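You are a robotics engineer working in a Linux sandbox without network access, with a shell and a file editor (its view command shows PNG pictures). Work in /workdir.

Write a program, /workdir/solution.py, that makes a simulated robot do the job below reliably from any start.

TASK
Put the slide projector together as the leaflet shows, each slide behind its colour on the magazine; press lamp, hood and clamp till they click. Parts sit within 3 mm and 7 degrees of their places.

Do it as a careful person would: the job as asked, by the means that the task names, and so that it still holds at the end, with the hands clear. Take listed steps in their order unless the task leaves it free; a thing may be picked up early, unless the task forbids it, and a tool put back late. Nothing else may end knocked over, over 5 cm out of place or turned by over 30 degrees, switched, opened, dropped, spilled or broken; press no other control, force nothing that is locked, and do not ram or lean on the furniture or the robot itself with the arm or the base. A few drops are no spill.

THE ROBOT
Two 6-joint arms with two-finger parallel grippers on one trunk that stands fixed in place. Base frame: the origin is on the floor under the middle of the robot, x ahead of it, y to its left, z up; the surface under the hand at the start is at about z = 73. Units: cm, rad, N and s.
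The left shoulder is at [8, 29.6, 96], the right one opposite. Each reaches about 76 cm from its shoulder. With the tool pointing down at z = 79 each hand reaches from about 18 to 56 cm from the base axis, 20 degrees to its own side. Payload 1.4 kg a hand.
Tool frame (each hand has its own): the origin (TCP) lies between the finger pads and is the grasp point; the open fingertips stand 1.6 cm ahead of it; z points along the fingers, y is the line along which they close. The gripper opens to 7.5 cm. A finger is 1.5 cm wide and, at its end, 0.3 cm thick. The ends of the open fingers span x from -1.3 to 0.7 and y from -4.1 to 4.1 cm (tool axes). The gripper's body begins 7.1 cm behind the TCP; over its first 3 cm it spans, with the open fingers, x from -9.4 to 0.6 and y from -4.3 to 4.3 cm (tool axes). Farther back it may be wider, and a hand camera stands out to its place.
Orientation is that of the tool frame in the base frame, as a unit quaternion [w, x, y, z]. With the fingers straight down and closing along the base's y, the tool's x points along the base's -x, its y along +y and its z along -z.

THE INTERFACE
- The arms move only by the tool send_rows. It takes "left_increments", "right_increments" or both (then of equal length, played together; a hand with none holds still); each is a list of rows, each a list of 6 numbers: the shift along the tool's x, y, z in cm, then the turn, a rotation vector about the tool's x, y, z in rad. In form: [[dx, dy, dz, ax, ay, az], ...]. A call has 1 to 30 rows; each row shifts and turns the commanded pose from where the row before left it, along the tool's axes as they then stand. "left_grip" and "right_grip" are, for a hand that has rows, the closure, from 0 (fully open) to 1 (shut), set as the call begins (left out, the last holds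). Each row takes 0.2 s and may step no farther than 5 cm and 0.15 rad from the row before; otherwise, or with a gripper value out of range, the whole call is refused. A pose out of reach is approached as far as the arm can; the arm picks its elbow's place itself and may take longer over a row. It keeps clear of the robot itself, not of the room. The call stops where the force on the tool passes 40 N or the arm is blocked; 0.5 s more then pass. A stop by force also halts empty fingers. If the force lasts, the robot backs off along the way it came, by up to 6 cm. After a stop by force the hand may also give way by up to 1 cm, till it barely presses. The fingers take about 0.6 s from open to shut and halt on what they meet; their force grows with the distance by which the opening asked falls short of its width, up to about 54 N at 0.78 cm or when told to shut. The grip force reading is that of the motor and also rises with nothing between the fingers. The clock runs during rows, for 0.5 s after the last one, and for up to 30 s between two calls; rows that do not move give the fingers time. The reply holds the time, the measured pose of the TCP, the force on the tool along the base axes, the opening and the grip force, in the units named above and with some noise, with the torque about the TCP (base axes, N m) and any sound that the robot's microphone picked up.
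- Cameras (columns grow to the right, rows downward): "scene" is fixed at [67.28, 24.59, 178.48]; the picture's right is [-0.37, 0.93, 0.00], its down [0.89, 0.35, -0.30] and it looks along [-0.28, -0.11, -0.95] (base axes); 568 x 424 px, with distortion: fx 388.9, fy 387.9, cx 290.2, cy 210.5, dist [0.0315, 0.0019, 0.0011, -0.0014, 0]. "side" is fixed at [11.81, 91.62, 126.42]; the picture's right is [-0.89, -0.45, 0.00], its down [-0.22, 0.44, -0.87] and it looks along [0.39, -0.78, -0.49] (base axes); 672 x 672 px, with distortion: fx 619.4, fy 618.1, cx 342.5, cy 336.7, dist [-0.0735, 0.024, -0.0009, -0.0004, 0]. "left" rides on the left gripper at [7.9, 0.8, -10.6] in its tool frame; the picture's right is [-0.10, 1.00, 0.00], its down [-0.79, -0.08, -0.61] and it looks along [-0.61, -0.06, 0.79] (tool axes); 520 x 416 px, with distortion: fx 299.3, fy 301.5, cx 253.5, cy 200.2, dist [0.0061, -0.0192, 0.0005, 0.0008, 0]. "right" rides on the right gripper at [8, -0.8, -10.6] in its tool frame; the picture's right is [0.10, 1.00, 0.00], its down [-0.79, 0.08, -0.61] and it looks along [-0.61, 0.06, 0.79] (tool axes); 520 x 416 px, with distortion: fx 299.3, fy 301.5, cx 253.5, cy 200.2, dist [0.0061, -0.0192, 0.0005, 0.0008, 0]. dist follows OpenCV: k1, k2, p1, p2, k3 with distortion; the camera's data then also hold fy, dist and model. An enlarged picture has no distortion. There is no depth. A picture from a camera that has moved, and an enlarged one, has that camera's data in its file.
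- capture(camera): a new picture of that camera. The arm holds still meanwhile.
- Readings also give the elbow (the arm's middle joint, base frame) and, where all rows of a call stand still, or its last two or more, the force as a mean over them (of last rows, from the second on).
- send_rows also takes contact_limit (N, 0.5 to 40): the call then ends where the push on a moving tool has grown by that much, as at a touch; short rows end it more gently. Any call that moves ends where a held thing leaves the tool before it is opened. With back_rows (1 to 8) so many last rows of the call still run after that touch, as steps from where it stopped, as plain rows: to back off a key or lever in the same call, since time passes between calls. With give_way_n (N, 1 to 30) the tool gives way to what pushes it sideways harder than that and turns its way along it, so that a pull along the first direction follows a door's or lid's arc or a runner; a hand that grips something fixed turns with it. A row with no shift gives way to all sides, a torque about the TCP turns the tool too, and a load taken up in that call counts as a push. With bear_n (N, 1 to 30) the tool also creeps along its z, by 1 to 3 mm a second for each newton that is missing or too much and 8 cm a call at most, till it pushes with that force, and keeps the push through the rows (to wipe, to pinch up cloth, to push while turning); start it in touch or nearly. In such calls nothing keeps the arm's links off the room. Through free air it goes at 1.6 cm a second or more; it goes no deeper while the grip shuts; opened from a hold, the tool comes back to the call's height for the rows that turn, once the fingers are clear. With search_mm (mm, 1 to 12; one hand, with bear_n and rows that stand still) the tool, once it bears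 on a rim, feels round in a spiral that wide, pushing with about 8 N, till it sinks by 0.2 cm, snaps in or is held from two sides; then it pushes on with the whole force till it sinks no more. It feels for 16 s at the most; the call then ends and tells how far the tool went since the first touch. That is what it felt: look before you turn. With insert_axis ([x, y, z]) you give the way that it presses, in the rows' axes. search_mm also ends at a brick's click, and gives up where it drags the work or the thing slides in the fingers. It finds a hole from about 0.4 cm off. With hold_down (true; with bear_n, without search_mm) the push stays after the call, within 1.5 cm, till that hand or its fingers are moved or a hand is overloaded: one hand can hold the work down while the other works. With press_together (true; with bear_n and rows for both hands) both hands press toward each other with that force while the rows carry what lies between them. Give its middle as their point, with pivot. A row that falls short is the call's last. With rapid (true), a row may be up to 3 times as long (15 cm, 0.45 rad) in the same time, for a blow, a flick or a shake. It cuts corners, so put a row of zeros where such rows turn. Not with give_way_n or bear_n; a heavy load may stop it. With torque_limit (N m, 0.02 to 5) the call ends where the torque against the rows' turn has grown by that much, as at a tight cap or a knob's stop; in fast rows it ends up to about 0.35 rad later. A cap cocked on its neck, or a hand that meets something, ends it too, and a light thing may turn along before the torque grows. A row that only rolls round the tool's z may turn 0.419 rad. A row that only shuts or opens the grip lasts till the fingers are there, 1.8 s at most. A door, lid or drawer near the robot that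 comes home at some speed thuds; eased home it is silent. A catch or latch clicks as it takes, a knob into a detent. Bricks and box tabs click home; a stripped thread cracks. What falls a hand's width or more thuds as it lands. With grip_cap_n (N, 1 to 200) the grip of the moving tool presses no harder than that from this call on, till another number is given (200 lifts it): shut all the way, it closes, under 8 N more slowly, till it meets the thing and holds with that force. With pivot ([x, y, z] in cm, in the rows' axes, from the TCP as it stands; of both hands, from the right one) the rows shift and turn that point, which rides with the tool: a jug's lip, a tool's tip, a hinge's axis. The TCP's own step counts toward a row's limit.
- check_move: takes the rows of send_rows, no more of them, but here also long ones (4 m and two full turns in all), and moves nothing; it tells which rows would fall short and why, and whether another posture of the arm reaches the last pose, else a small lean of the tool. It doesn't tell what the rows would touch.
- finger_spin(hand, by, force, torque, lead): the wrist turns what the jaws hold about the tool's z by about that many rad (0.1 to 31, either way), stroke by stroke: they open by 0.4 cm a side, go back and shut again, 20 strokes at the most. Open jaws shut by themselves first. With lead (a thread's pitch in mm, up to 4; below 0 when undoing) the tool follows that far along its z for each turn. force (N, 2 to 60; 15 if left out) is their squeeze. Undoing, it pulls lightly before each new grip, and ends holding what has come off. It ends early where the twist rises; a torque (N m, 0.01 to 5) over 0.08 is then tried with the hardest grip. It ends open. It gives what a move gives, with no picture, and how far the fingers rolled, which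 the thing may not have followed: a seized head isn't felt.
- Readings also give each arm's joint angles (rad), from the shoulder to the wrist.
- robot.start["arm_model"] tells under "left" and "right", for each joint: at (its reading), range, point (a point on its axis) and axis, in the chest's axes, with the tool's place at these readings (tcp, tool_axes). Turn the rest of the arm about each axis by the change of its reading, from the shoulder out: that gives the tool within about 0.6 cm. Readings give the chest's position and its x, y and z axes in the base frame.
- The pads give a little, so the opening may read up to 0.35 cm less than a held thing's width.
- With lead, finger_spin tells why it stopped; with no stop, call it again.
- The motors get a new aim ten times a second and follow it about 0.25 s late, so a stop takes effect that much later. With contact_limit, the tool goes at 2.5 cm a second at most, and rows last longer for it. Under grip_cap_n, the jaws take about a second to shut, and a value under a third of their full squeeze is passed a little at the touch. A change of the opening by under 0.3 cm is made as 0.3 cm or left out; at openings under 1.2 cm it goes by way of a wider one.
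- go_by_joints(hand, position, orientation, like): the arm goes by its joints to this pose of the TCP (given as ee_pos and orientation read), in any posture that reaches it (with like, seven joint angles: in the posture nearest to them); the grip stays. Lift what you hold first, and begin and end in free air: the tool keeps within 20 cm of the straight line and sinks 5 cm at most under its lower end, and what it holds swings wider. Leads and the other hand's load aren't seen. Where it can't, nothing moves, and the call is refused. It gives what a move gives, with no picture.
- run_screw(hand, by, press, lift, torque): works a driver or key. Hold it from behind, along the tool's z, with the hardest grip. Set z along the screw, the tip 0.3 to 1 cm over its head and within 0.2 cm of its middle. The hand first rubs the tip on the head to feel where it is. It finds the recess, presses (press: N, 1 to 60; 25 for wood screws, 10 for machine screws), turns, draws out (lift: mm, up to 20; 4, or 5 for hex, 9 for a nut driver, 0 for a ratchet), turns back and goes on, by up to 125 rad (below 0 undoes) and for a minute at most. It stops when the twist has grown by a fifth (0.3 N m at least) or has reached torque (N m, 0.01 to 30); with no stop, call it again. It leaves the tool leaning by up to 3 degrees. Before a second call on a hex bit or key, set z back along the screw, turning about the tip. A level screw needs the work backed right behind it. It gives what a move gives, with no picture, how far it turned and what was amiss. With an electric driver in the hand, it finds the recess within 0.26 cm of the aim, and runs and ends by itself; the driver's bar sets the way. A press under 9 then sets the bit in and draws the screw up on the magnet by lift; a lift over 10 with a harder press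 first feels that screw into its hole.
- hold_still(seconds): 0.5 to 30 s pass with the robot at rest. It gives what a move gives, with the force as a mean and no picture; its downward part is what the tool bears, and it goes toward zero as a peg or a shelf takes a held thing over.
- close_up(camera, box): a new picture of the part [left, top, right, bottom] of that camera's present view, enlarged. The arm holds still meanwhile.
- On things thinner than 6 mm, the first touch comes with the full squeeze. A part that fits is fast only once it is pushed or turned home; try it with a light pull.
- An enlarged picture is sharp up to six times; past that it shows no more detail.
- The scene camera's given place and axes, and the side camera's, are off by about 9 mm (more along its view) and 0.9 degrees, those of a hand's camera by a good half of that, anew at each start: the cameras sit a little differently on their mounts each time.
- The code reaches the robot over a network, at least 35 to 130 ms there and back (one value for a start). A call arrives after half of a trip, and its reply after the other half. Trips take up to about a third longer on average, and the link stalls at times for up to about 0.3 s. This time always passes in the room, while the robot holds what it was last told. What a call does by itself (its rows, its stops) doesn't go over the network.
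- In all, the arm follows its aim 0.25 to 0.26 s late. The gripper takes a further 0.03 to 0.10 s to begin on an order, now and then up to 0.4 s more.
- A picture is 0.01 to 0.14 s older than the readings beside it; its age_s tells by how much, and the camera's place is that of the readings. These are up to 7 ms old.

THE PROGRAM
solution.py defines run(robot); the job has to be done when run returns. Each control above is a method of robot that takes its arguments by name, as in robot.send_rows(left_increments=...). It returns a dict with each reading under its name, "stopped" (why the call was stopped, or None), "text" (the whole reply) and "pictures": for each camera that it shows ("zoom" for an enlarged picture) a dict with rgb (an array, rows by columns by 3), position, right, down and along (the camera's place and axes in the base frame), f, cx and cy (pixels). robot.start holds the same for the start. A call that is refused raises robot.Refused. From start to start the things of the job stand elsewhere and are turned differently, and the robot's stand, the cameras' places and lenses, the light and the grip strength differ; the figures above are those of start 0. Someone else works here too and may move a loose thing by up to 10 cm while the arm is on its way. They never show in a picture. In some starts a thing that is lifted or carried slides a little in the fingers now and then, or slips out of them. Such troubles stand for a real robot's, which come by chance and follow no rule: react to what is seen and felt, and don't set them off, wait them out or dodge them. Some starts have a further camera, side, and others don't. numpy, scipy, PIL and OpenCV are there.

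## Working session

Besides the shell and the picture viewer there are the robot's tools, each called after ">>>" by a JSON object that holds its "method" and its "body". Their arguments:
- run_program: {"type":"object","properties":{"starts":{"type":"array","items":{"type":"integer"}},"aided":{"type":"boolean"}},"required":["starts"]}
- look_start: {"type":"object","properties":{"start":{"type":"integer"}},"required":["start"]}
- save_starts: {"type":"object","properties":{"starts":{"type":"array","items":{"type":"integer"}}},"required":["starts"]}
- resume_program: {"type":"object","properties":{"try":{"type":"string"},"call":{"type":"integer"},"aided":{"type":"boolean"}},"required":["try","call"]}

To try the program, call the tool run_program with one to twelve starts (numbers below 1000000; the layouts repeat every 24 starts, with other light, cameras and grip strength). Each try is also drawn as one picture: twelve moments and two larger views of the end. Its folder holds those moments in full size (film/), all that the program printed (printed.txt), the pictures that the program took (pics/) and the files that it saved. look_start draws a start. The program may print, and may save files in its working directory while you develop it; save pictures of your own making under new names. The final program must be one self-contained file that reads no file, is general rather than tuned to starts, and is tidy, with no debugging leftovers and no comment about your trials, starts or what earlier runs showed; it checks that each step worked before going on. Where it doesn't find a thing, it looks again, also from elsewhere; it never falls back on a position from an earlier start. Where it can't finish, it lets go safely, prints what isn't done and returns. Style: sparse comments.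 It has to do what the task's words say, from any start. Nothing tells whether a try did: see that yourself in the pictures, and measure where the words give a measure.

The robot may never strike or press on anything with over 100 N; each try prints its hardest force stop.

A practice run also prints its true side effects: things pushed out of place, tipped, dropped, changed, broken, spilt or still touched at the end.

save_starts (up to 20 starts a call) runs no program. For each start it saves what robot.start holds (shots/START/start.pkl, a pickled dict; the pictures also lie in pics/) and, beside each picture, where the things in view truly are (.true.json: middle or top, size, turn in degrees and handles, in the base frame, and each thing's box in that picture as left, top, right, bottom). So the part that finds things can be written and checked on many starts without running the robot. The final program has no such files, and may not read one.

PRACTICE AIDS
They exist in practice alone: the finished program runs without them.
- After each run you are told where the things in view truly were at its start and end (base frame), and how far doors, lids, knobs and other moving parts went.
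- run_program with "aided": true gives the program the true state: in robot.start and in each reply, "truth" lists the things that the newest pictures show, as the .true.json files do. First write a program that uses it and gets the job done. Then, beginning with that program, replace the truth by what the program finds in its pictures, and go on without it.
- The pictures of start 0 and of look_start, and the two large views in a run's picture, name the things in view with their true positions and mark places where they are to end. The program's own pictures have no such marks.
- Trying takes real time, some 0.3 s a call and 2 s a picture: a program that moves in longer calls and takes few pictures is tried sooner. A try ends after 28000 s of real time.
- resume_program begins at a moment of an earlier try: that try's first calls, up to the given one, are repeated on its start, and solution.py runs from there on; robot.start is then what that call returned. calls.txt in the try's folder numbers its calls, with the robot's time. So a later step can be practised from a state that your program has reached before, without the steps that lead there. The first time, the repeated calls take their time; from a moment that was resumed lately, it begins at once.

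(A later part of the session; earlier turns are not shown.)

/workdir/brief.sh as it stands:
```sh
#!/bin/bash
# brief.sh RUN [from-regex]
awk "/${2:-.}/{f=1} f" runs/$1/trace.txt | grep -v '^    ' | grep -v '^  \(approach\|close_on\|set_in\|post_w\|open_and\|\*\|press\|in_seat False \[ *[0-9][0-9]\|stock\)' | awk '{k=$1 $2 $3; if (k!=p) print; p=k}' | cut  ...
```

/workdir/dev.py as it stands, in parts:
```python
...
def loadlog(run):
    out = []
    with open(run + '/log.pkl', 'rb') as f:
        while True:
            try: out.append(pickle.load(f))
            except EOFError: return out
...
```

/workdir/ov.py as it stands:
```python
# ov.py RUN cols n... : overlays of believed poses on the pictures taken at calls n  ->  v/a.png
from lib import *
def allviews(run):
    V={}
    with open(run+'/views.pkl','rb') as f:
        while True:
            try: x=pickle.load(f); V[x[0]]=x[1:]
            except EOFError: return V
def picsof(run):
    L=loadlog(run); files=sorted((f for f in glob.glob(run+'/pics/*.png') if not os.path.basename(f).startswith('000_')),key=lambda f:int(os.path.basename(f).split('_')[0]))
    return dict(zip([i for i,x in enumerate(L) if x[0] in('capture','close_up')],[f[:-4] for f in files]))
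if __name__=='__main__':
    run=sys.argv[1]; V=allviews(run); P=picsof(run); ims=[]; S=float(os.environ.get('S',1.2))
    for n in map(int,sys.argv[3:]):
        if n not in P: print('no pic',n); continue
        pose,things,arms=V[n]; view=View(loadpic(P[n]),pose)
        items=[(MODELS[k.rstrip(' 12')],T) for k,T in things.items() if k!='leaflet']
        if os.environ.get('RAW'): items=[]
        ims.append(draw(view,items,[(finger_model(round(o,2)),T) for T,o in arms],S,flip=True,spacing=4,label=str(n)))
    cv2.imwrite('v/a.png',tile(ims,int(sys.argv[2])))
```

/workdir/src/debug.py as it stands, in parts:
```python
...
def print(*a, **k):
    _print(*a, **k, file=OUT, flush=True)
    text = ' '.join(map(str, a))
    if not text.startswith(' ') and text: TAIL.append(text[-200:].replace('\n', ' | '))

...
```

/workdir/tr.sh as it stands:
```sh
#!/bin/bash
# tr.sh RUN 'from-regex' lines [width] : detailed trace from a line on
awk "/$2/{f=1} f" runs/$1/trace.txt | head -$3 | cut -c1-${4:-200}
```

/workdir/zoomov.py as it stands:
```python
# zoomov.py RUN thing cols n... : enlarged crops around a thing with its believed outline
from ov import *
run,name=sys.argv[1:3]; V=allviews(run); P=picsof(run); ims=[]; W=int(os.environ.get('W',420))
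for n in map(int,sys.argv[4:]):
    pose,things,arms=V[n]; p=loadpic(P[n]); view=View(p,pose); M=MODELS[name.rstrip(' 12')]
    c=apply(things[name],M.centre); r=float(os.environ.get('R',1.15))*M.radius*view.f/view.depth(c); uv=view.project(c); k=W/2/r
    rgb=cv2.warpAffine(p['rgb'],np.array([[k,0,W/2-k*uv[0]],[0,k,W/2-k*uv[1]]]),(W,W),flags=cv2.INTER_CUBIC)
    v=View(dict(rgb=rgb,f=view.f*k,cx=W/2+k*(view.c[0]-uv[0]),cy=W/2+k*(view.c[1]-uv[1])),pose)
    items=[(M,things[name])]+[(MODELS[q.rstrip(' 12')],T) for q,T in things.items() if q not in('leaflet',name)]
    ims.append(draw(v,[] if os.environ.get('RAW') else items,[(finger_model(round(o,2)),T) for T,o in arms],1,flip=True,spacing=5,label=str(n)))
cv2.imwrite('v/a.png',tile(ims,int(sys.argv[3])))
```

```bash
cd /workdir && ./tr.sh 020_start2 '== green' 66 230 | grep -v 'set_in\|post_wit\|open_and'
```

```text
 == green (call 354, t=740.6)
  in_seat False [34.85 -2.48  2.04] [29.65 -6.94  0.47]
  approach (call 354)
  plan_pick R g=218 w=0.30 cost=0.15 skew=0 tilts 7>7  0.2s
    #355 t=744.7 r n=13 [31.42, -31.93, 85.13] F[1.4, -0.3, -0.2] op=4.14/0.2 
    @356 r   slide tra 0.57/747/c1 d=0.14,0.2;  *green 0.44/116/c1 d=0.48,10.0
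  plan_pick R g=218 w=0.30 cost=-0.34 skew=0 tilts 12>7  0.2s
  close_on (call 356)
    #357 t=746.9 r n=5 [31.21, -32.57, 86.47] F[-2.3, 1.0, -0.1] op=4.14/0.0 
    #358 t=751.1 r n=18 [31.54, -32.17, 81.42] F[0.3, -0.5, 0.5] op=1.25/0.1 
    @359 r   slide tra 0.58/719/c1 d=0.12,0.1;  *green? 0.43/115/c0 d=0.04,0.1
    #360 t=756.2 r n=21 [31.67, -31.68, 78.64] F[-0.4, 0.0, -0.1] op=1.25/0.0 
    #361 t=757.5 r n=2 [31.63, -31.86, 78.61] F[-0.1, 0.3, 1.1] op=0.38/30.6 
    #362 t=759.3 r n=3 [31.54, -32.18, 80.34] F[0.5, -0.2, -2.2] op=0.27/28.3 
    #363 t=761.6 r n=8 [30.51, -32.23, 88.57] F[-0.1, -0.1, -3.6] op=0.27/28.9 
    @364 r   slide tra!! 0.08/460/c1 d=0.00,0.0;   projector!! 0.34/89/c2 d=0.00,0.0;  *green!! 0.37/68/c2 d=0.00,0.0
  plan_place R g=0 w=0.38 cost=0.00 skew=0 tilts 0>7  0.1s
    #365 t=766.5 r n=18 [40.28, 1.22, 89.79] F[-2.0, -1.4, -0.9] op=0.27/27.8  heard: thud
    #366 t=771.4 l n=21 [24.98, 24.3, 105.45] F[0.3, -0.4, -0.2] op=7.45/0.0 
    @367 r   projector 0.53/430/c0 d=0.15,0.2;   magazine 0.66/900/c1 d=0.05,0.0;   hood 0.86/519/c1 d=0.03,0.1;   optics tr 0.63/136/c1 d=0.04,0.1;  *green 0.47/89/c1 d=0.10,1.5
    @368 l   magazine 0.66/900/c3 d=0.63,0.4;   projector 0.49/329/c1 d=0.05,0.0;   hood 0.85/724/c0 d=0.01,0.0;   slide tra!! 0.05/210/c0 d=0.00,0.0;  *green 0.59/229/c22 d=0.49,12.0
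    #369 t=774.8 r n=8 [40.2, 1.28, 85.3] F[-0.2, -0.9, -0.1] op=0.27/27.8 
    #370 t=778.6 r n=16 [40.15, 1.25, 83.93] F[-0.5, 0.3, -0.2] op=0.27/27.7 
    @371 r   magazine 0.65/900/c1 d=0.14,0.2;   projector 0.59/364/c0 d=0.04,0.0;   hood 0.84/505/c1 d=0.02,0.0;   optics tr 0.57/142/c1 d=0.04,0.1;  *green? 0.37/86/c1 d=0.02,0.2
    @372 l   projector 0.51/355/c1 d=0.04,0.0;   magazine 0.66/667/c0 d=0.01,0.0;   hood 0.85/646/c0 d=0.01,0.0;   slide tra!! 0.03/67/c0 d=0.00,0.0;  *green 0.67/214/c4 d=0.02,0.4
    #373 t=782.9 r n=14 [40.19, 1.3, 83.2] F[-1.0, 0.3, 2.6] op=0.27/28.1 
    feel left [0.1  0.07 1.09]
    #374 t=786.2 r n=13 [39.97, 1.15, 81.91] F[-0.5, -1.3, -0.8] op=0.27/28.2 
    bear [-0.11 -0.09 -1.32]
    #375 t=789.2 r n=12 [40.11, 1.22, 81.19] F[-0.4, -1.6, -0.1] op=0.27/27.5 
    feel left [ 0.01 -0.04  0.45]
    #376 t=790.1 r n=1 [40.11, 1.22, 81.34] F[-0.6, -0.7, 0.2] op=0.27/28.0 
    #377 t=791.1 r n=2 [40.18, 1.27, 81.33] F[-0.2, -0.7, -0.2] op=0.91/0.0 
    #378 t=794.7 r n=15 [39.9, 1.26, 82.98] F[-0.1, 0.0, -0.6] op=0.91/0.1 
    #379 t=796.1 r n=4 [39.25, 1.11, 85.91] F[-0.9, 0.1, 0.5] op=0.91/0.1 
    @380 r   magazine 0.64/900/c1 d=0.09,0.1;   projector 0.55/369/c0 d=0.03,0.1;   hood 0.87/516/c1 d=0.02,0.0;   optics tr 0.60/113/c0 d=0.02,0.0;  *green 0.49/90/c5 d=0.16,2.9
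    @381 l   projector 0.52/423/c1 d=0.02,0.0;   magazine 0.66/755/c2 d=0.02,0.1;   hood 0.85/578/c0 d=0.01,0.0;  *green 0.59/164/c4 d=0.03,1.2
  in_seat True [ 0.13 -0.02  1.73] [-4.61 -0.06  2.85]
 == red (call 381, t=796.1)
  in_seat False [24.54 -2.43  1.97] [20.65 -6.58  0.45]
  approach (call 381)
  plan_pick R g=218 w=0.30 cost=0.26 skew=0 tilts 7>7  0.2s
    #382 t=800.2 r n=11 [32.05, -23.14, 85.25] F[1.0, -0.6, -0.1] op=3.99/0.0 
    @383 r   slide tra!! 0.05/490/c2 d=0.00,0.0;   projector!! 0.23/65/c3 d=0.00,0.0;  *red!! 0.14/107/c21 d=0.00,0.0
    @384 l   slide tra!! 0.06/630/c1 d=0.00,0.0;   projector? 0.40/151/c1 d=0.00,0.0;   magazine 0.68/87/c0 d=0.04,0.1;  *red!! 0.20/101/c4 d=0.00,0.0
the red is not where it was
    #385 t=806.4 l n=21 [12.92, 57.96, 102.37] F[0.8, 0.5, 1.3] op=7.45/0.1 
    #386 t=810.2 r n=16 [13.12, -54.87, 102.02] F[-0.3, -0.3, -0.8] op=3.99/0.1 
  stock @391
  *slide tra 0.49/365/c6 d=7.71,5.2
  *optics tr 0.74/460/c2 d=0.04,0.0
  *projector 0.52/511/c1 d=0.02,0.0
found slide tray[ 46.9 -25.7  74.7] orange[ 37.4 -18.2  76.4] yellow[ 36.2 -22.4  76.3] blue[ 36.1 -27.1  76.4] purple[ 35.4 -36.5  73.2] white[ 29.  -39.4  73.3] red[ 37.  -16.3  76.3] missing []
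  in_seat False [17.04 -2.6   7.28] [13.56 -4.    0.28]
  approach (call 391)
  plan_pick R g=695 w=0.30 cost=0.76 skew=0 tilts 5>7  0.2s
    #392 t=817.9 r n=19 [35.24, -15.89, 85.34] F[-0.6, -0.2, -0.3] op=3.99/0.1 
    @393 r   slide tra 0.49/474/c14 d=0.39,2.0;   projector 0.46/194/c13 d=0.52,0.8;   yellow 0.59/255/c13 d=1.90,12.0;   magazine 0.68/167/c11 d=0.21,0.2;  *red!! 0.34/114/c6 d=0.00,0.0
    #394 t=821.5 r n=12 [36.45, -12.89, 84.58] F[-0.6, 0.1, 0.7] op=7.49/0.0 
    @395 r   slide tra 0.44/339/c1 d=0.28,0.3;   projector 0.42/203/c5 d=0.35,0.4;   magazine 0.70/188/c2 d=0.09,0.1;   yellow 0.47/163/c4 d=0.11,0.8;  *red!! 0.56/295/c33 d=0.00,0.0
the red is not where it was
    #396 t=826.7 r n=20 [12.96, -54.79, 102.0] F[-0.1, -0.5, -0.6] op=7.49/0.1 
  stock @401
```

```bash
cd /workdir && export OMP_NUM_THREADS=1 OPENBLAS_NUM_THREADS=1 && W=390 R=1.3 python zoomov.py runs/020_start2 green 4 356 359 364 367 368 371 372 380
```

```text
(no output)
```

View /workdir/v/a.png

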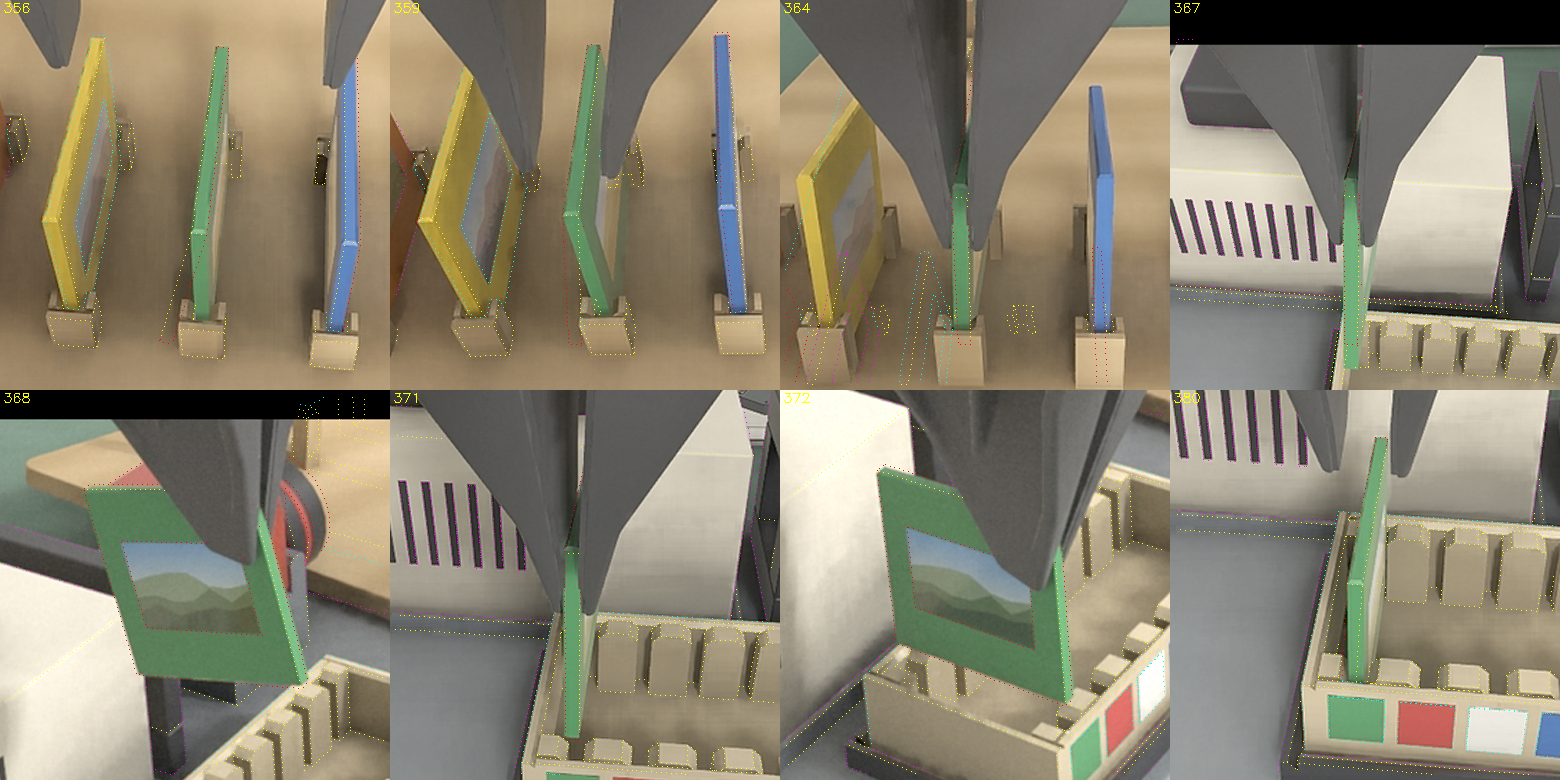

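```bash
cd /workdir && ./tr.sh 020_start2 '== white' 44 210 | grep -v 'set_in\|post_wit\|open_and\|approach\|close_on' | tail -32; echo; tail -32 runs/020_start0/trace.txt | cut -c1-200
```

```text
    #433 t=902.1 r n=21 [27.18, -41.19, 77.14] F[0.0, -0.5, 0.5] op=6.0/0.0 
    @434 r   slide tra!! 0.36/384/c15 d=0.00,0.0;   purple 0.66/163/c1 d=0.14,0.9;   optics tr 0.66/58/c1 d=0.31,0.3;   yellow? 0.45/76/c2 d=0.00,0.0;  *white 0.83/205/c0 d=0.05,0.5
    #435 t=907.6 r n=21 [27.86, -40.39, 74.49] F[0.2, -0.1, 0.2] op=6.0/0.1 
    #436 t=909.4 r n=6 [27.91, -40.43, 74.47] F[-1.9, -0.8, 3.7] op=6.0/0.0 
    #437 t=910.9 r n=2 [27.97, -40.37, 74.47] F[-0.2, -2.1, 2.9] op=4.9/26.5 
    #438 t=912.3 r n=4 [27.97, -40.31, 76.65] F[0.5, 1.2, -0.5] op=4.9/27.2 
    #439 t=914.7 r n=9 [27.95, -40.15, 87.06] F[0.8, 0.3, -0.9] op=4.9/27.0 
    @440 r   slide tra!! 0.26/647/c6 d=0.00,0.0;   optics tr 0.51/133/c0 d=0.06,0.1;   projector 0.57/123/c1 d=0.03,0.0;   magazine 0.65/142/c1 d=0.03,0.0;   yellow 0.59/89/c4 d=0.19,0.3;   purple 0.73/62/c0 d=
  plan_place R g=0 w=4.90 cost=5.72 skew=0 tilts 0>45 via [ 35.31 -32.83  76.32] up [ 0.01  1.   -0.01] 0.7s
    #441 t=922.8 r n=30 [33.7, -33.85, 89.61] F[0.1, 0.0, -1.3] op=4.9/27.3 
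    #442 t=924.3 r n=4 [35.09, -33.85, 89.15] F[0.2, -0.3, -0.9] op=4.9/26.2 
    #443 t=927.7 l n=14 [21.56, -8.47, 103.22] F[-1.3, 3.0, -2.5] op=7.45/0.1 
    @444 r   slide tra 0.52/223/c13 d=0.84,1.6;   purple 0.70/234/c10 d=0.28,0.7;  *white 0.67/240/c0 d=0.03,0.3
    @445 l   slide tra? 0.37/173/c4 d=0.00,0.0;   purple 0.65/157/c2 d=0.49,0.6;  *white 0.48/264/c5 d=0.27,0.3
    #446 t=930.6 r n=7 [34.95, -33.67, 82.0] F[-0.6, -0.3, 1.0] op=4.9/26.6 
    #447 t=934.3 r n=15 [34.91, -33.66, 80.7] F[-0.5, 0.5, 0.0] op=4.9/27.1 
    @448 r   slide tra 0.46/281/c4 d=0.25,0.3;   purple 0.71/260/c4 d=0.14,0.3;  *white 0.81/98/c0 d=0.16,3.5
    @449 l   slide tra!! 0.26/367/c6 d=0.00,0.0;   yellow 0.67/131/c1 d=0.10,0.1;   purple 0.53/118/c1 d=0.06,0.1;  *white 0.68/270/c2 d=0.23,3.6
    #450 t=938.4 r n=13 [34.99, -33.36, 80.31] F[-1.0, 0.4, 3.7] op=4.9/26.8 
    feel left [0.11 0.38 1.19]
    #451 t=941.8 r n=14 [34.77, -33.75, 80.1] F[0.3, 0.8, 1.6] op=4.9/27.3 
    bear [-0.09 -0.02 -0.29]
    #452 t=945.6 r n=16 [34.89, -33.71, 80.76] F[-0.1, 0.3, -0.7] op=4.9/26.9 
    @453 r   slide tra 0.46/276/c3 d=0.14,0.2;   purple 0.70/293/c2 d=0.08,0.2;  *white 0.46/200/c11 d=0.05,1.5
    @454 l   slide tra!! 0.26/375/c5 d=0.00,0.0;   yellow 0.67/131/c0 d=0.03,0.0;   purple 0.51/116/c1 d=0.03,0.1;  *white 0.71/263/c1 d=0.22,5.7
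    #455 t=950.4 r n=17 [34.86, -33.84, 80.63] F[0.1, 0.1, 0.6] op=4.9/26.7 
    #456 t=953.8 r n=14 [35.05, -33.54, 80.21] F[-0.7, 0.0, 4.0] op=4.9/26.9 
    feel left [0.09 0.33 1.21]
    #457 t=957.2 r n=14 [34.88, -33.73, 80.21] F[0.9, -0.5, 3.6] op=4.9/26.9 
    bear [-0.07  0.13 -0.07]
    #458 t=961.1 r n=16 [35.17, -33.85, 80.64] F[-0.2, 0.3, -0.1] op=4.9/27.1 
    @459 r   slide tra 0.45/283/c7 d=0.21,0.3;   purple 0.73/242/c3 d=0.10,0.2;  *white 0.73/208/c9 d=0.05,1.8

    @388 r   slide tra 0.61/424/c0 d=0.04,0.1;   projector 0.49/111/c5 d=0.17,0.2;   hood 0.59/46/c0 d=0.01,0.0;  *magazine 0.61/747/c0 d=0.06,0.3
  plan_place R g=0 w=5.64 cost=0.33 skew=0 tilts 0>15  0.1s
  set_in (call 388)
    #389 t=800.4 l n=23 [12.66, 56.38, 102.23] F[1.2, 1.6, 0.9] op=7.46/0.1 
    #390 t=804.6 r n=18 [34.51, 12.12, 86.67] F[-0.4, -1.8, -1.8] op=5.64/25.8 
  post_witness (call 390)
    @391 r   projector 0.50/381/c1 d=0.17,0.2;   hood 0.71/135/c1 d=0.05,0.1;   optics tr 0.66/86/c0 d=0.01,0.0;  *magazine 0.58/734/c0 d=0.01,0.1
    #392 t=806.7 r n=6 [34.65, 12.38, 81.1] F[0.6, -0.6, 0.2] op=5.64/26.1 
    #393 t=810.3 r n=15 [34.68, 12.1, 79.61] F[0.0, -1.1, 0.1] op=5.64/26.8 
    @394 r   projector 0.49/247/c0 d=0.09,0.0;   optics tr 0.58/151/c0 d=0.02,0.0;  *magazine 0.58/737/c0 d=0.01,0.0
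    #395 t=814.0 r n=14 [34.65, 12.32, 79.95] F[0.4, 0.3, -0.5] op=5.64/25.9 
    #396 t=817.4 r n=14 [34.69, 12.4, 78.8] F[1.4, 2.3, -0.5] op=5.64/26.6 
    feel left [-0.    0.05  0.59]
  open_and_leave (call 396)
    #397 t=818.4 r n=1 [34.69, 12.36, 78.84] F[2.9, 1.7, 0.2] op=5.64/26.1 
    #398 t=819.5 r n=2 [34.73, 12.45, 78.81] F[0.4, 0.5, 0.6] op=6.34/0.1 
    #399 t=823.1 r n=15 [34.69, 12.29, 80.72] F[0.0, -0.4, -0.5] op=6.34/0.0 
    #400 t=824.9 r n=6 [34.45, 11.79, 86.75] F[-0.3, -0.4, 0.5] op=6.34/0.1 
    @401 r   projector 0.53/401/c1 d=0.11,0.1;   optics tr 0.61/285/c0 d=0.04,0.1;   hood 0.70/153/c1 d=0.03,0.1;  *magazine 0.66/757/c1 d=0.05,0.2
    #402 t=828.5 r n=13 [30.36, 15.36, 85.07] F[0.6, 1.0, -0.3] op=7.49/0.0 
    @403 r   projector 0.56/425/c0 d=0.06,0.0;   hood 0.78/496/c0 d=0.02,0.0;   optics tr 0.60/56/c0 d=0.01,0.0;  *magazine 0.64/900/c0 d=0.03,0.3
  in_seat True [0.02 0.04 0.33] [ 0.99 -4.79  3.04]
  labels
    #404 t=835.6 r n=30 [13.44, -55.82, 101.67] F[0.7, -1.3, 1.3] op=7.49/0.1 
    #405 t=839.1 l n=18 [23.33, 24.82, 92.79] F[0.8, 1.2, 0.9] op=7.46/0.1  left hand out of reach, approached as far as the arm can: row 15 (row 15: the arm would meet the robot's body; short by 1.9 
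    #406 t=840.7 l n=5 [24.79, 27.8, 94.38] F[-0.5, -0.9, -1.0] op=7.46/0.0 
the left arm was held up
  finish (call 406)
    #407 t=843.9 l n=16 [13.3, 55.11, 104.0] F[0.7, -0.6, -0.6] op=7.46/0.1  left hand out of reach, approached as far as the arm can: row 13 (row 13: joint 4 at its end (1 is at the shoulder); short 
    #408 t=844.9 l n=3 [13.6, 54.82, 104.36] F[-1.1, 1.4, 0.0] op=7.46/0.0  left hand out of reach, approached as far as the arm can: row 2 (row 2: joint 4 at its end (1 is at the shoulder); short by 
Not done: red, orange, yellow, green, blue, purple, white
cpu 67 calls 408
```

```bash
cd /workdir && grep -h 'out of reach' runs/0[12]*/trace.txt | sed 's/.*approached as far as the arm can: //' | cut -c1-150 | sed 's/row [0-9]*//g; s/[0-9.]* cm.*//' | sort | uniq -c | sort -rn | head; python - <<'E'
from dev import *
L=loadlog('runs/020_start0')
for i in (404,405,406,407,408):
    r=L[i][2]; print(i,r['left_joint angles'],r['left_elbow'],r['left_orientation']); print('  ',[l for l in r['text'].split('\n') if 'reach' in l])
print(L[0][2]['arm_model']['left'])
E
sed -n 45,120p src/kin.py; grep -n "held up" -B3 runs/020_start0/trace.txt | head -8 | cut -c1-330
```

```text
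      2  (: joint 4 at its end (1 is at the shoulder); short by 
      1  (: the arm would meet the robot's body; short by 
404 [-1.299, 0.173, 0.0, 1.468, 1.492, 1.618, 0.038] [7.81, 36.31, 121.99] [-0.011, -0.62, 0.784, 0.022]
   []
405 [0.321, -0.499, 0.0, 2.398, 0.915, 1.627, 0.084] [-4.09, 33.38, 119.21] [0.166, 0.112, 0.98, -0.006]
   ["left hand out of reach, approached as far as the arm can: row 15 (row 15: the arm would meet the robot's body; short by 1.9 cm and 0.087 rad)"]
406 [0.154, -0.435, 0.0, 2.299, 0.981, 1.637, 0.089] [-2.99, 31.41, 119.9] [0.151, 0.027, 0.988, 0.014]
   []
407 [-1.25, 0.115, 0.0, 1.457, 1.529, 1.656, 0.103] [7.59, 34.82, 122.2] [-0.007, -0.626, 0.778, 0.047]
   ['left hand out of reach, approached as far as the arm can: row 13 (row 13: joint 4 at its end (1 is at the shoulder); short by 0.7 cm and 0.035 rad)']
408 [-1.232, 0.103, 0.0, 1.457, 1.534, 1.667, 0.12] [7.61, 34.39, 122.3] [-0.005, -0.625, 0.778, 0.055]
   ['left hand out of reach, approached as far as the arm can: row 2 (row 2: joint 4 at its end (1 is at the shoulder); short by 1.2 cm and 0.017 rad)']
{'at': [0.18972, 0.11222, 0.00017, 1.78442, 1.24564, 1.57324, 0.19146], 'range': [[-2.58309, 3.01942], [-1.53589, 2.05949], [0.0, 0.0], [0.03491, 3.05433], [-1.53589, 1.53589], [0.03491, 3.10669], [-2.05949, 2.05949]], 'point': [[6.0, 30.0, -4.09], [7.96, 29.62, 0.0], [7.96, 29.62, 0.0], [10.87, 29.06, 26.23], [35.55, 24.33, 24.07], [39.42, 23.58, 16.67], [35.54, 24.34, 13.14]], 'axis': [[0.0, 0.0, -1.0], [0.1885, 0.9821, 0.0], [0.0, 0.0, 0.0], [0.1885, 0.9821, 0.0], [0.1885, 0.9821, 0.0], [0.9821, -0.1885, -0.0008], [0.0003, -0.0025, 1.0]], 'slides': [False, False, False, False, False, False, False], 'tcp': [31.14, 24.36, 0.04], 'tool_axes': [[-1.0, -0.0019, 0.0003], [-0.0019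, 1.0, 0.0025], [-0.0003, 0.0025, -1.0]]}
def apply(T, P):
    return np.asarray(P, float) @ T[:3, :3].T + T[:3, 3]


def wrap(a):
    return (a + np.pi) % (2 * np.pi) - np.pi


def carry(start, end):
    """Matrix that restates a small motion (shift, turn) about the point start as one about the point end."""
    A = np.eye(6)
    A[:3, 3:] = np.cross(np.eye(3), np.subtract(end, start)).T
    return A


class Kinematics:
    """Closed-form model of one arm, with its sizes taken from the robot's own description."""

    def __init__(self, model, chest):
        keep = [0, 1, 3, 4, 5, 6]
        self.at = np.array(model['at'])[keep]
        self.range = np.array(model['range'])[keep]
        self.point = np.array(model['point'])[keep] + chest
        self.axis = unit(np.array(model['axis'])[keep])
        R = Rot.from_matrix(np.array(model['tool_axes']).T).as_matrix()
        self.tool = frame(R, np.array(model['tcp']) + chest)
        P, A = self.point, self.axis
        self.base = np.array([P[0, 0], P[0, 1], P[1, 2]])
        out = np.cross(A[1], EZ)
        self.azimuth = np.arctan2(out[1], out[0])
        self.spin = np.sign(A[0, 2])
        self.r0 = (P[1] - self.base) @ out
        upper, fore = P[2] - P[1], P[3] - P[2]
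        self.l1, self.l2 = np.hypot(upper @ out, upper[2]), np.hypot(fore @ out, fore[2])
        link = np.cross(A[4], A[3])
        link *= np.sign(link @ R[:, 2])
        self.l3 = (P[4] - P[3]) @ link
        self.wrist = apply(inv(self.tool), P[3] + self.l3 * link)
        self.zero = np.zeros(6)
        self.sign = np.array([self.spin, 1, 1, 1, np.sign(A[4] @ np.cross(link, A[1])), np.sign(A[5] @ R[:, 2])])
        self.zero = self.at - self._angles(self.tool[None])[0][0]

    def _angles(self, T):
        R, W = T[:, :3, :3], T[:, :3, 3] + T[:, :3, :3] @ self.wrist - self.base
        az = np.arctan2(W[:, 1], W[:, 0])
        out = np.stack([np.cos(az), np.sin(az), 0 * az], 1)
        side = np.cross(EZ, out)
        z = R[:, :, 2]
        pitch = np.arctan2((z * out).sum(1), z[:, 2]) % (2 * np.pi)
        lean = np.arcsin(np.clip((z * side).sum(1), -1, 1))
        ahead = np.cos(pitch)[:, None] * out - np.sin(pitch)[:, None] * EZ
        roll = np.arctan2((np.cross(ahead, R[:, :, 0]) * z).sum(1), (ahead * R[:, :, 0]).sum(1))
        r = np.hypot(W[:, 0], W[:, 1]) - self.r0 - self.l3 * np.sin(pitch)
        h = W[:, 2] - self.l3 * np.cos(pitch)
        d = np.hypot(r, h)
        bend = np.arccos(np.clip((d * d - self.l1 ** 2 - self.l2 ** 2) / (2 * self.l1 * self.l2), -1, 1))
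        first = np.arctan2(r, h) - np.arctan2(self.l2 * np.sin(bend), self.l1 + self.l2 * np.cos(bend))
        q = np.stack([az, first, bend, pitch - first - bend, lean, roll], 1) * self.sign + self.zero
        return q, self.l1 + self.l2 - d

    def solve(self, T):
        """Joint angles of poses, the reach left over (cm) and the distance from the nearest joint stop (rad)."""
        q, spare = self._angles(T.reshape(-1, 4, 4))
        free = np.minimum(q - self.range[:, 0], self.range[:, 1] - q).min(1)
        return (q, spare, free) if T.ndim == 3 else (q[0], spare[0], free[0])

    def chain(self, q):
        T, out = np.eye(4), []
        for a, p, d in zip(self.axis, self.point, np.asarray(q) - self.at):
            R = rot(a, d)
            T = T @ frame(R, p - R @ p)
            out.append(T)
        return out

    def forward(self, q):
        return self.chain(q)[-1] @ self.tool
61-    #56 t=121.4 l n=7 [34.91, 20.79, 78.04] F[-2.5, 1.6, 11.1] op=2.11/27.2 
62-    #57 t=125.6 l n=18 [34.92, 20.77, 77.97] F[-2.5, 2.9, 20.1] op=2.11/27.4 
63-    #58 t=126.8 l n=3 [34.88, 20.76, 78.12] F[1.5, 0.7, -0.1] op=2.11/26.8 
64:the left arm was held up
--
547-    #404 t=835.6 r n=30 [13.44, -55.82, 101.67] F[0.7, -1.3, 1.3] op=7.49/0.1 
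548-    #405 t=839.1 l n=18 [23.33, 24.82, 92.79] F[0.8, 1.2, 0.9] op=7.46/0.1  left hand out of reach, approached as far as the arm can: row 15 (row 15: the arm would meet the robot's body; short by 1.9 cm and 0.087 rad)
549-    #406 t=840.7 l n=5 [24.79, 27.8, 94.38] F[-0.5, -0.9, -1.0] op=7.46/0.0 
```

```bash
cd /workdir && sed -n 22,66p runs/020_start0/trace.txt | grep -v 'set_in\|post_wit\|approach' | cut -c1-190
```

```text
    #27 t=49.9 l n=11 [54.25, 12.93, 85.86] F[-0.4, -0.5, 0.1] op=7.49/0.1 
    @28 l  *projector 0.56/900/c2 d=0.80,0.8
  plan_haul L g=245 w=6.40 cost=-0.16 skew=0 tilts 22>22 via [39.32 11.94 72.96] up [-0. -0.  1.] 0.0s
  close_on (call 28)
    #29 t=54.3 l n=17 [54.42, 11.98, 84.16] F[2.3, -0.2, 0.2] op=7.49/0.1 
    @30 l  *projector 0.57/900/c1 d=0.10,0.1
    #31 t=59.1 l n=20 [54.53, 11.46, 81.57] F[0.9, 0.0, -0.1] op=7.49/0.1 
    #32 t=60.3 l n=2 [54.43, 11.28, 81.59] F[3.2, 0.2, 1.0] op=6.4/54.0 
    #33 t=64.9 l n=20 [50.34, 9.81, 83.86] F[13.5, 1.6, 2.3] op=6.5/49.1 
  open_and_leave (call 33)
    #34 t=66.9 l n=7 [50.81, 9.97, 83.95] F[5.7, -0.2, 1.3] op=6.5/48.7 
    #35 t=68.9 l n=2 [51.33, 10.05, 84.07] F[0.0, 0.0, -0.5] op=7.19/0.1 
    #36 t=72.6 l n=16 [50.7, 10.38, 85.49] F[0.0, 0.7, -0.3] op=7.19/0.0 
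    #37 t=74.0 l n=4 [49.85, 10.89, 88.39] F[0.6, 0.4, -0.7] op=7.19/0.1 
    @38 l   slide tra 0.62/67/c0 d=0.27,0.3;  *projector 0.48/900/c10 d=2.87,6.6
    #39 t=80.6 l n=28 [48.65, 17.6, 86.22] F[1.8, -0.3, -0.1] op=7.49/0.0 
    @40 l   slide tra 0.45/107/c2 d=0.45,0.5;   magazine 0.65/127/c2 d=0.15,0.2;  *projector 0.55/900/c1 d=0.13,0.1
  plan_pick L g=534 w=2.20 cost=5.14 skew=0 tilts 22>22 via [35.52 22.95 74.1 ] up [-1.  0.  0.] 1.9s
    #41 t=87.4 l n=19 [60.24, 29.07, 86.1] F[-3.3, 0.2, -0.3] op=3.99/0.0 
    #42 t=89.8 l n=9 [55.61, 30.09, 80.64] F[3.2, -0.2, -0.1] op=7.49/0.0 
    @43 l   projector!! 0.01/365/c0 d=0.00,0.0;  *lamp 0.62/141/c1 d=0.12,2.0
  plan_pick L g=534 w=2.20 cost=4.63 skew=0 tilts 22>22 via [35.52 22.95 74.1 ] up [-1.  0.  0.] 1.0s
  close_on (call 43)
    #44 t=93.6 l n=9 [60.45, 29.21, 86.06] F[-1.9, 0.6, -0.6] op=3.99/0.1 
    #45 t=98.2 l n=20 [60.86, 29.12, 77.74] F[-1.3, -0.5, 0.4] op=3.1/0.1 
    @46 l   optics tr 0.82/39/c0 d=0.00,0.0;  *lamp 0.67/143/c0 d=0.06,0.1
    #47 t=103.1 l n=21 [61.36, 29.36, 74.93] F[-0.2, -0.2, -0.4] op=3.1/0.1 
    #48 t=104.5 l n=2 [61.38, 29.32, 75.01] F[-0.7, -0.2, 0.2] op=2.11/27.1 
    #49 t=105.8 l n=3 [61.05, 29.27, 76.54] F[-5.2, 0.0, 0.3] op=2.11/26.9 
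    #50 t=108.0 l n=8 [60.99, 29.45, 85.21] F[1.3, -0.6, -0.2] op=2.11/26.7 
    @51 l   optics tr 0.87/47/c0 d=0.07,0.1;  *lamp 0.65/153/c1 d=0.12,0.2
  plan_place L g=0 w=2.11 cost=4.52 skew=0 tilts 0>22 via [35.52 22.95 74.1 ] up [-1.  0.  0.] 0.9s
    #52 t=114.9 l n=26 [35.33, 20.79, 85.92] F[0.2, -0.1, 0.3] op=2.11/26.2 
    #53 t=118.5 r n=15 [20.32, -3.94, 98.23] F[-0.1, 0.6, 0.8] op=7.49/0.0 
    @54 l   projector 0.51/900/c7 d=8.32,6.4;   slide tra!! 0.66/17/c2 d=0.00,0.0;   magazine 0.71/44/c1 d=0.19,0.1;  *lamp 0.68/177/c0 d=0.01,0.1
    @55 r   projector 0.55/900/c1 d=0.35,0.3;   optics tr 0.47/360/c1 d=0.12,0.1;   hood!! 0.00/0/c0 d=0.00,0.0;  *lamp 0.73/64/c1 d=0.06,0.2
    #56 t=121.4 l n=7 [34.91, 20.79, 78.04] F[-2.5, 1.6, 11.1] op=2.11/27.2 
    #57 t=125.6 l n=18 [34.92, 20.77, 77.97] F[-2.5, 2.9, 20.1] op=2.11/27.4 
    #58 t=126.8 l n=3 [34.88, 20.76, 78.12] F[1.5, 0.7, -0.1] op=2.11/26.8 
the left arm was held up
    #59 t=127.5 l n=1 [34.89, 20.79, 78.11] F[0.6, 0.2, 0.3] op=2.11/26.3 
    #60 t=130.3 l n=11 [34.93, 20.9, 86.4] F[-1.5, 0.5, -1.7] op=2.11/26.4 
```

```bash
cd /workdir && ./brief.sh 020_start3 | head -24;  grep -n "no click" runs/020_start3/trace.txt; awk '/^  press/{f=1} f' runs/020_start3/trace.txt | head -22 | cut -c1-170
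```

```text
 found missing []
 == lamp (call 25, t=47.1)
  plan_haul L g=244 w=6.40 cost=0.42 skew=0 tilts 30>30 via [42.03 10.88 72.96] up [-0.  0.  1.] 0.8s
  plan_pick L g=97 w=2.20 cost=4.25 skew=0 tilts 0>0 via [34.5 22.6 74.1] up [-1.  0.  0.] 1.7s
  plan_place L g=0 w=2.09 cost=4.21 skew=0 tilts 0>0 via [34.5 22.6 74.1] up [-1.  0.  0.] 1.1s
  plan_pick L g=393 w=2.20 cost=1.59 skew=0 tilts 30>60  0.3s
  plan_place L g=0 w=2.12 cost=0.91 skew=0 tilts 0>60  0.2s
the lamp has slid in the fingers
  plan_place L g=0 w=2.12 cost=0.82 skew=0 tilts 0>60  0.1s
  in_seat True [0.04 0.17 0.42] [-8.12  3.99  3.17]
no click lamp
  plan_haul L g=76 w=0.80 cost=0.72 skew=0 tilts 30>30 via [42.6  10.65 72.94] up [-0.  0.  1.] 0.0s
  plan_pick L g=215 w=2.20 cost=0.12 skew=0 tilts 8>7  0.6s
  plan_place L g=0 w=2.09 cost=0.00 skew=0 tilts 0>7  0.3s
  in_seat True [0.01 0.1  0.16] [-8.09  4.    3.1 ]
  clicked True
  in_seat True [0.02 0.07 0.23] [-8.07  4.    3.07]
 == mirror (call 186, t=400.1)
  plan_pick L g=216 w=0.60 cost=0.13 skew=0 tilts 0>0  0.2s
  plan_place L g=0 w=0.55 cost=0.00 skew=0 tilts 0>0  0.1s
  in_seat True [ 0.01 -0.01  0.49] [-11.     3.99   6.29]
 == condenser 1 (call 211, t=446.5)
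  plan_pick L g=483 w=5.00 cost=0.28 skew=0 tilts 7>7  0.3s
  plan_place L g=0 w=4.93 cost=0.13 skew=0 tilts 0>8  0.3s
139:no click lamp
156:no click lamp
  press
    #99 t=220.6 l n=22 [60.9, 21.52, 88.23] F[-0.7, 0.3, 0.4] op=2.99/0.2 
    @100 l   projector 0.58/900/c0 d=0.09,0.1;   optics tr 0.61/152/c1 d=0.03,0.1;  *lamp 0.72/70/c0 d=0.01,0.1
    #101 t=224.9 l n=17 [61.03, 21.41, 85.33] F[-1.6, 1.2, -0.8] op=0.0/2.4 
    @102 l   projector 0.59/900/c0 d=0.09,0.1;   optics tr 0.58/154/c1 d=0.01,0.1;  *lamp 0.69/61/c0 d=0.02,0.1
    #103 t=228.6 l n=14 [60.88, 21.53, 84.81] F[-1.5, -0.1, -1.3] op=0.0/2.5 
    #104 t=230.9 l n=9 [61.2, 21.49, 84.37] F[0.9, 0.6, 1.1] op=0.0/2.8 
    #105 t=232.7 l n=6 [61.29, 21.87, 84.1] F[-2.6, -0.1, 5.5] op=0.0/2.8 
    #106 t=234.3 l n=5 [61.41, 21.79, 83.91] F[-0.8, 0.3, 10.2] op=0.0/2.0 
    #107 t=235.9 l n=5 [61.35, 21.85, 83.73] F[-1.9, 1.0, 12.6] op=0.0/2.5 
    #108 t=237.5 l n=5 [61.33, 21.94, 83.6] F[-1.4, -0.1, 18.1] op=0.0/2.6 
    #109 t=239.1 l n=5 [61.25, 21.93, 83.42] F[-4.5, 0.2, 22.9] op=0.0/2.1 
    #110 t=240.7 l n=5 [61.05, 22.04, 82.81] F[-2.5, -0.2, 26.0] op=0.0/2.8 
    #111 t=242.3 l n=5 [60.98, 22.04, 82.45] F[-4.5, 0.3, 32.0] op=0.0/2.1 
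    #112 t=245.5 l n=13 [61.61, 21.78, 84.2] F[-3.0, 0.3, 2.8] op=0.0/2.4 
    #113 t=247.1 l n=5 [60.93, 21.55, 87.09] F[-0.9, -0.6, -0.9] op=2.99/0.1 
no click lamp
  press
    #114 t=247.9 l n=1 [60.96, 21.6, 87.66] F[1.9, 0.3, -0.1] op=2.99/0.0 
    @115 l   projector 0.57/900/c0 d=0.11,0.1;   optics tr 0.61/153/c1 d=0.02,0.1;  *lamp 0.71/68/c0 d=0.01,0.1
    #116 t=252.2 l n=17 [61.0, 21.52, 85.15] F[-2.1, -0.4, 0.3] op=0.0/29.2 
    @117 l   projector 0.59/900/c1 d=0.10,0.1;   optics tr 0.59/150/c1 d=0.01,0.0;  *lamp 0.69/62/c0 d=0.02,0.1
```

```bash
cd /workdir && wc -l src/*.py
```

```text
   320 src/act.py
   111 src/debug.py
    74 src/exp_base.py
   148 src/find.py
   436 src/job.py
   120 src/kin.py
   130 src/models.py
   148 src/models_param.py
   389 src/plan.py
   257 src/see.py
   158 src/shape.py
   352 src/world.py
  2643 total
```

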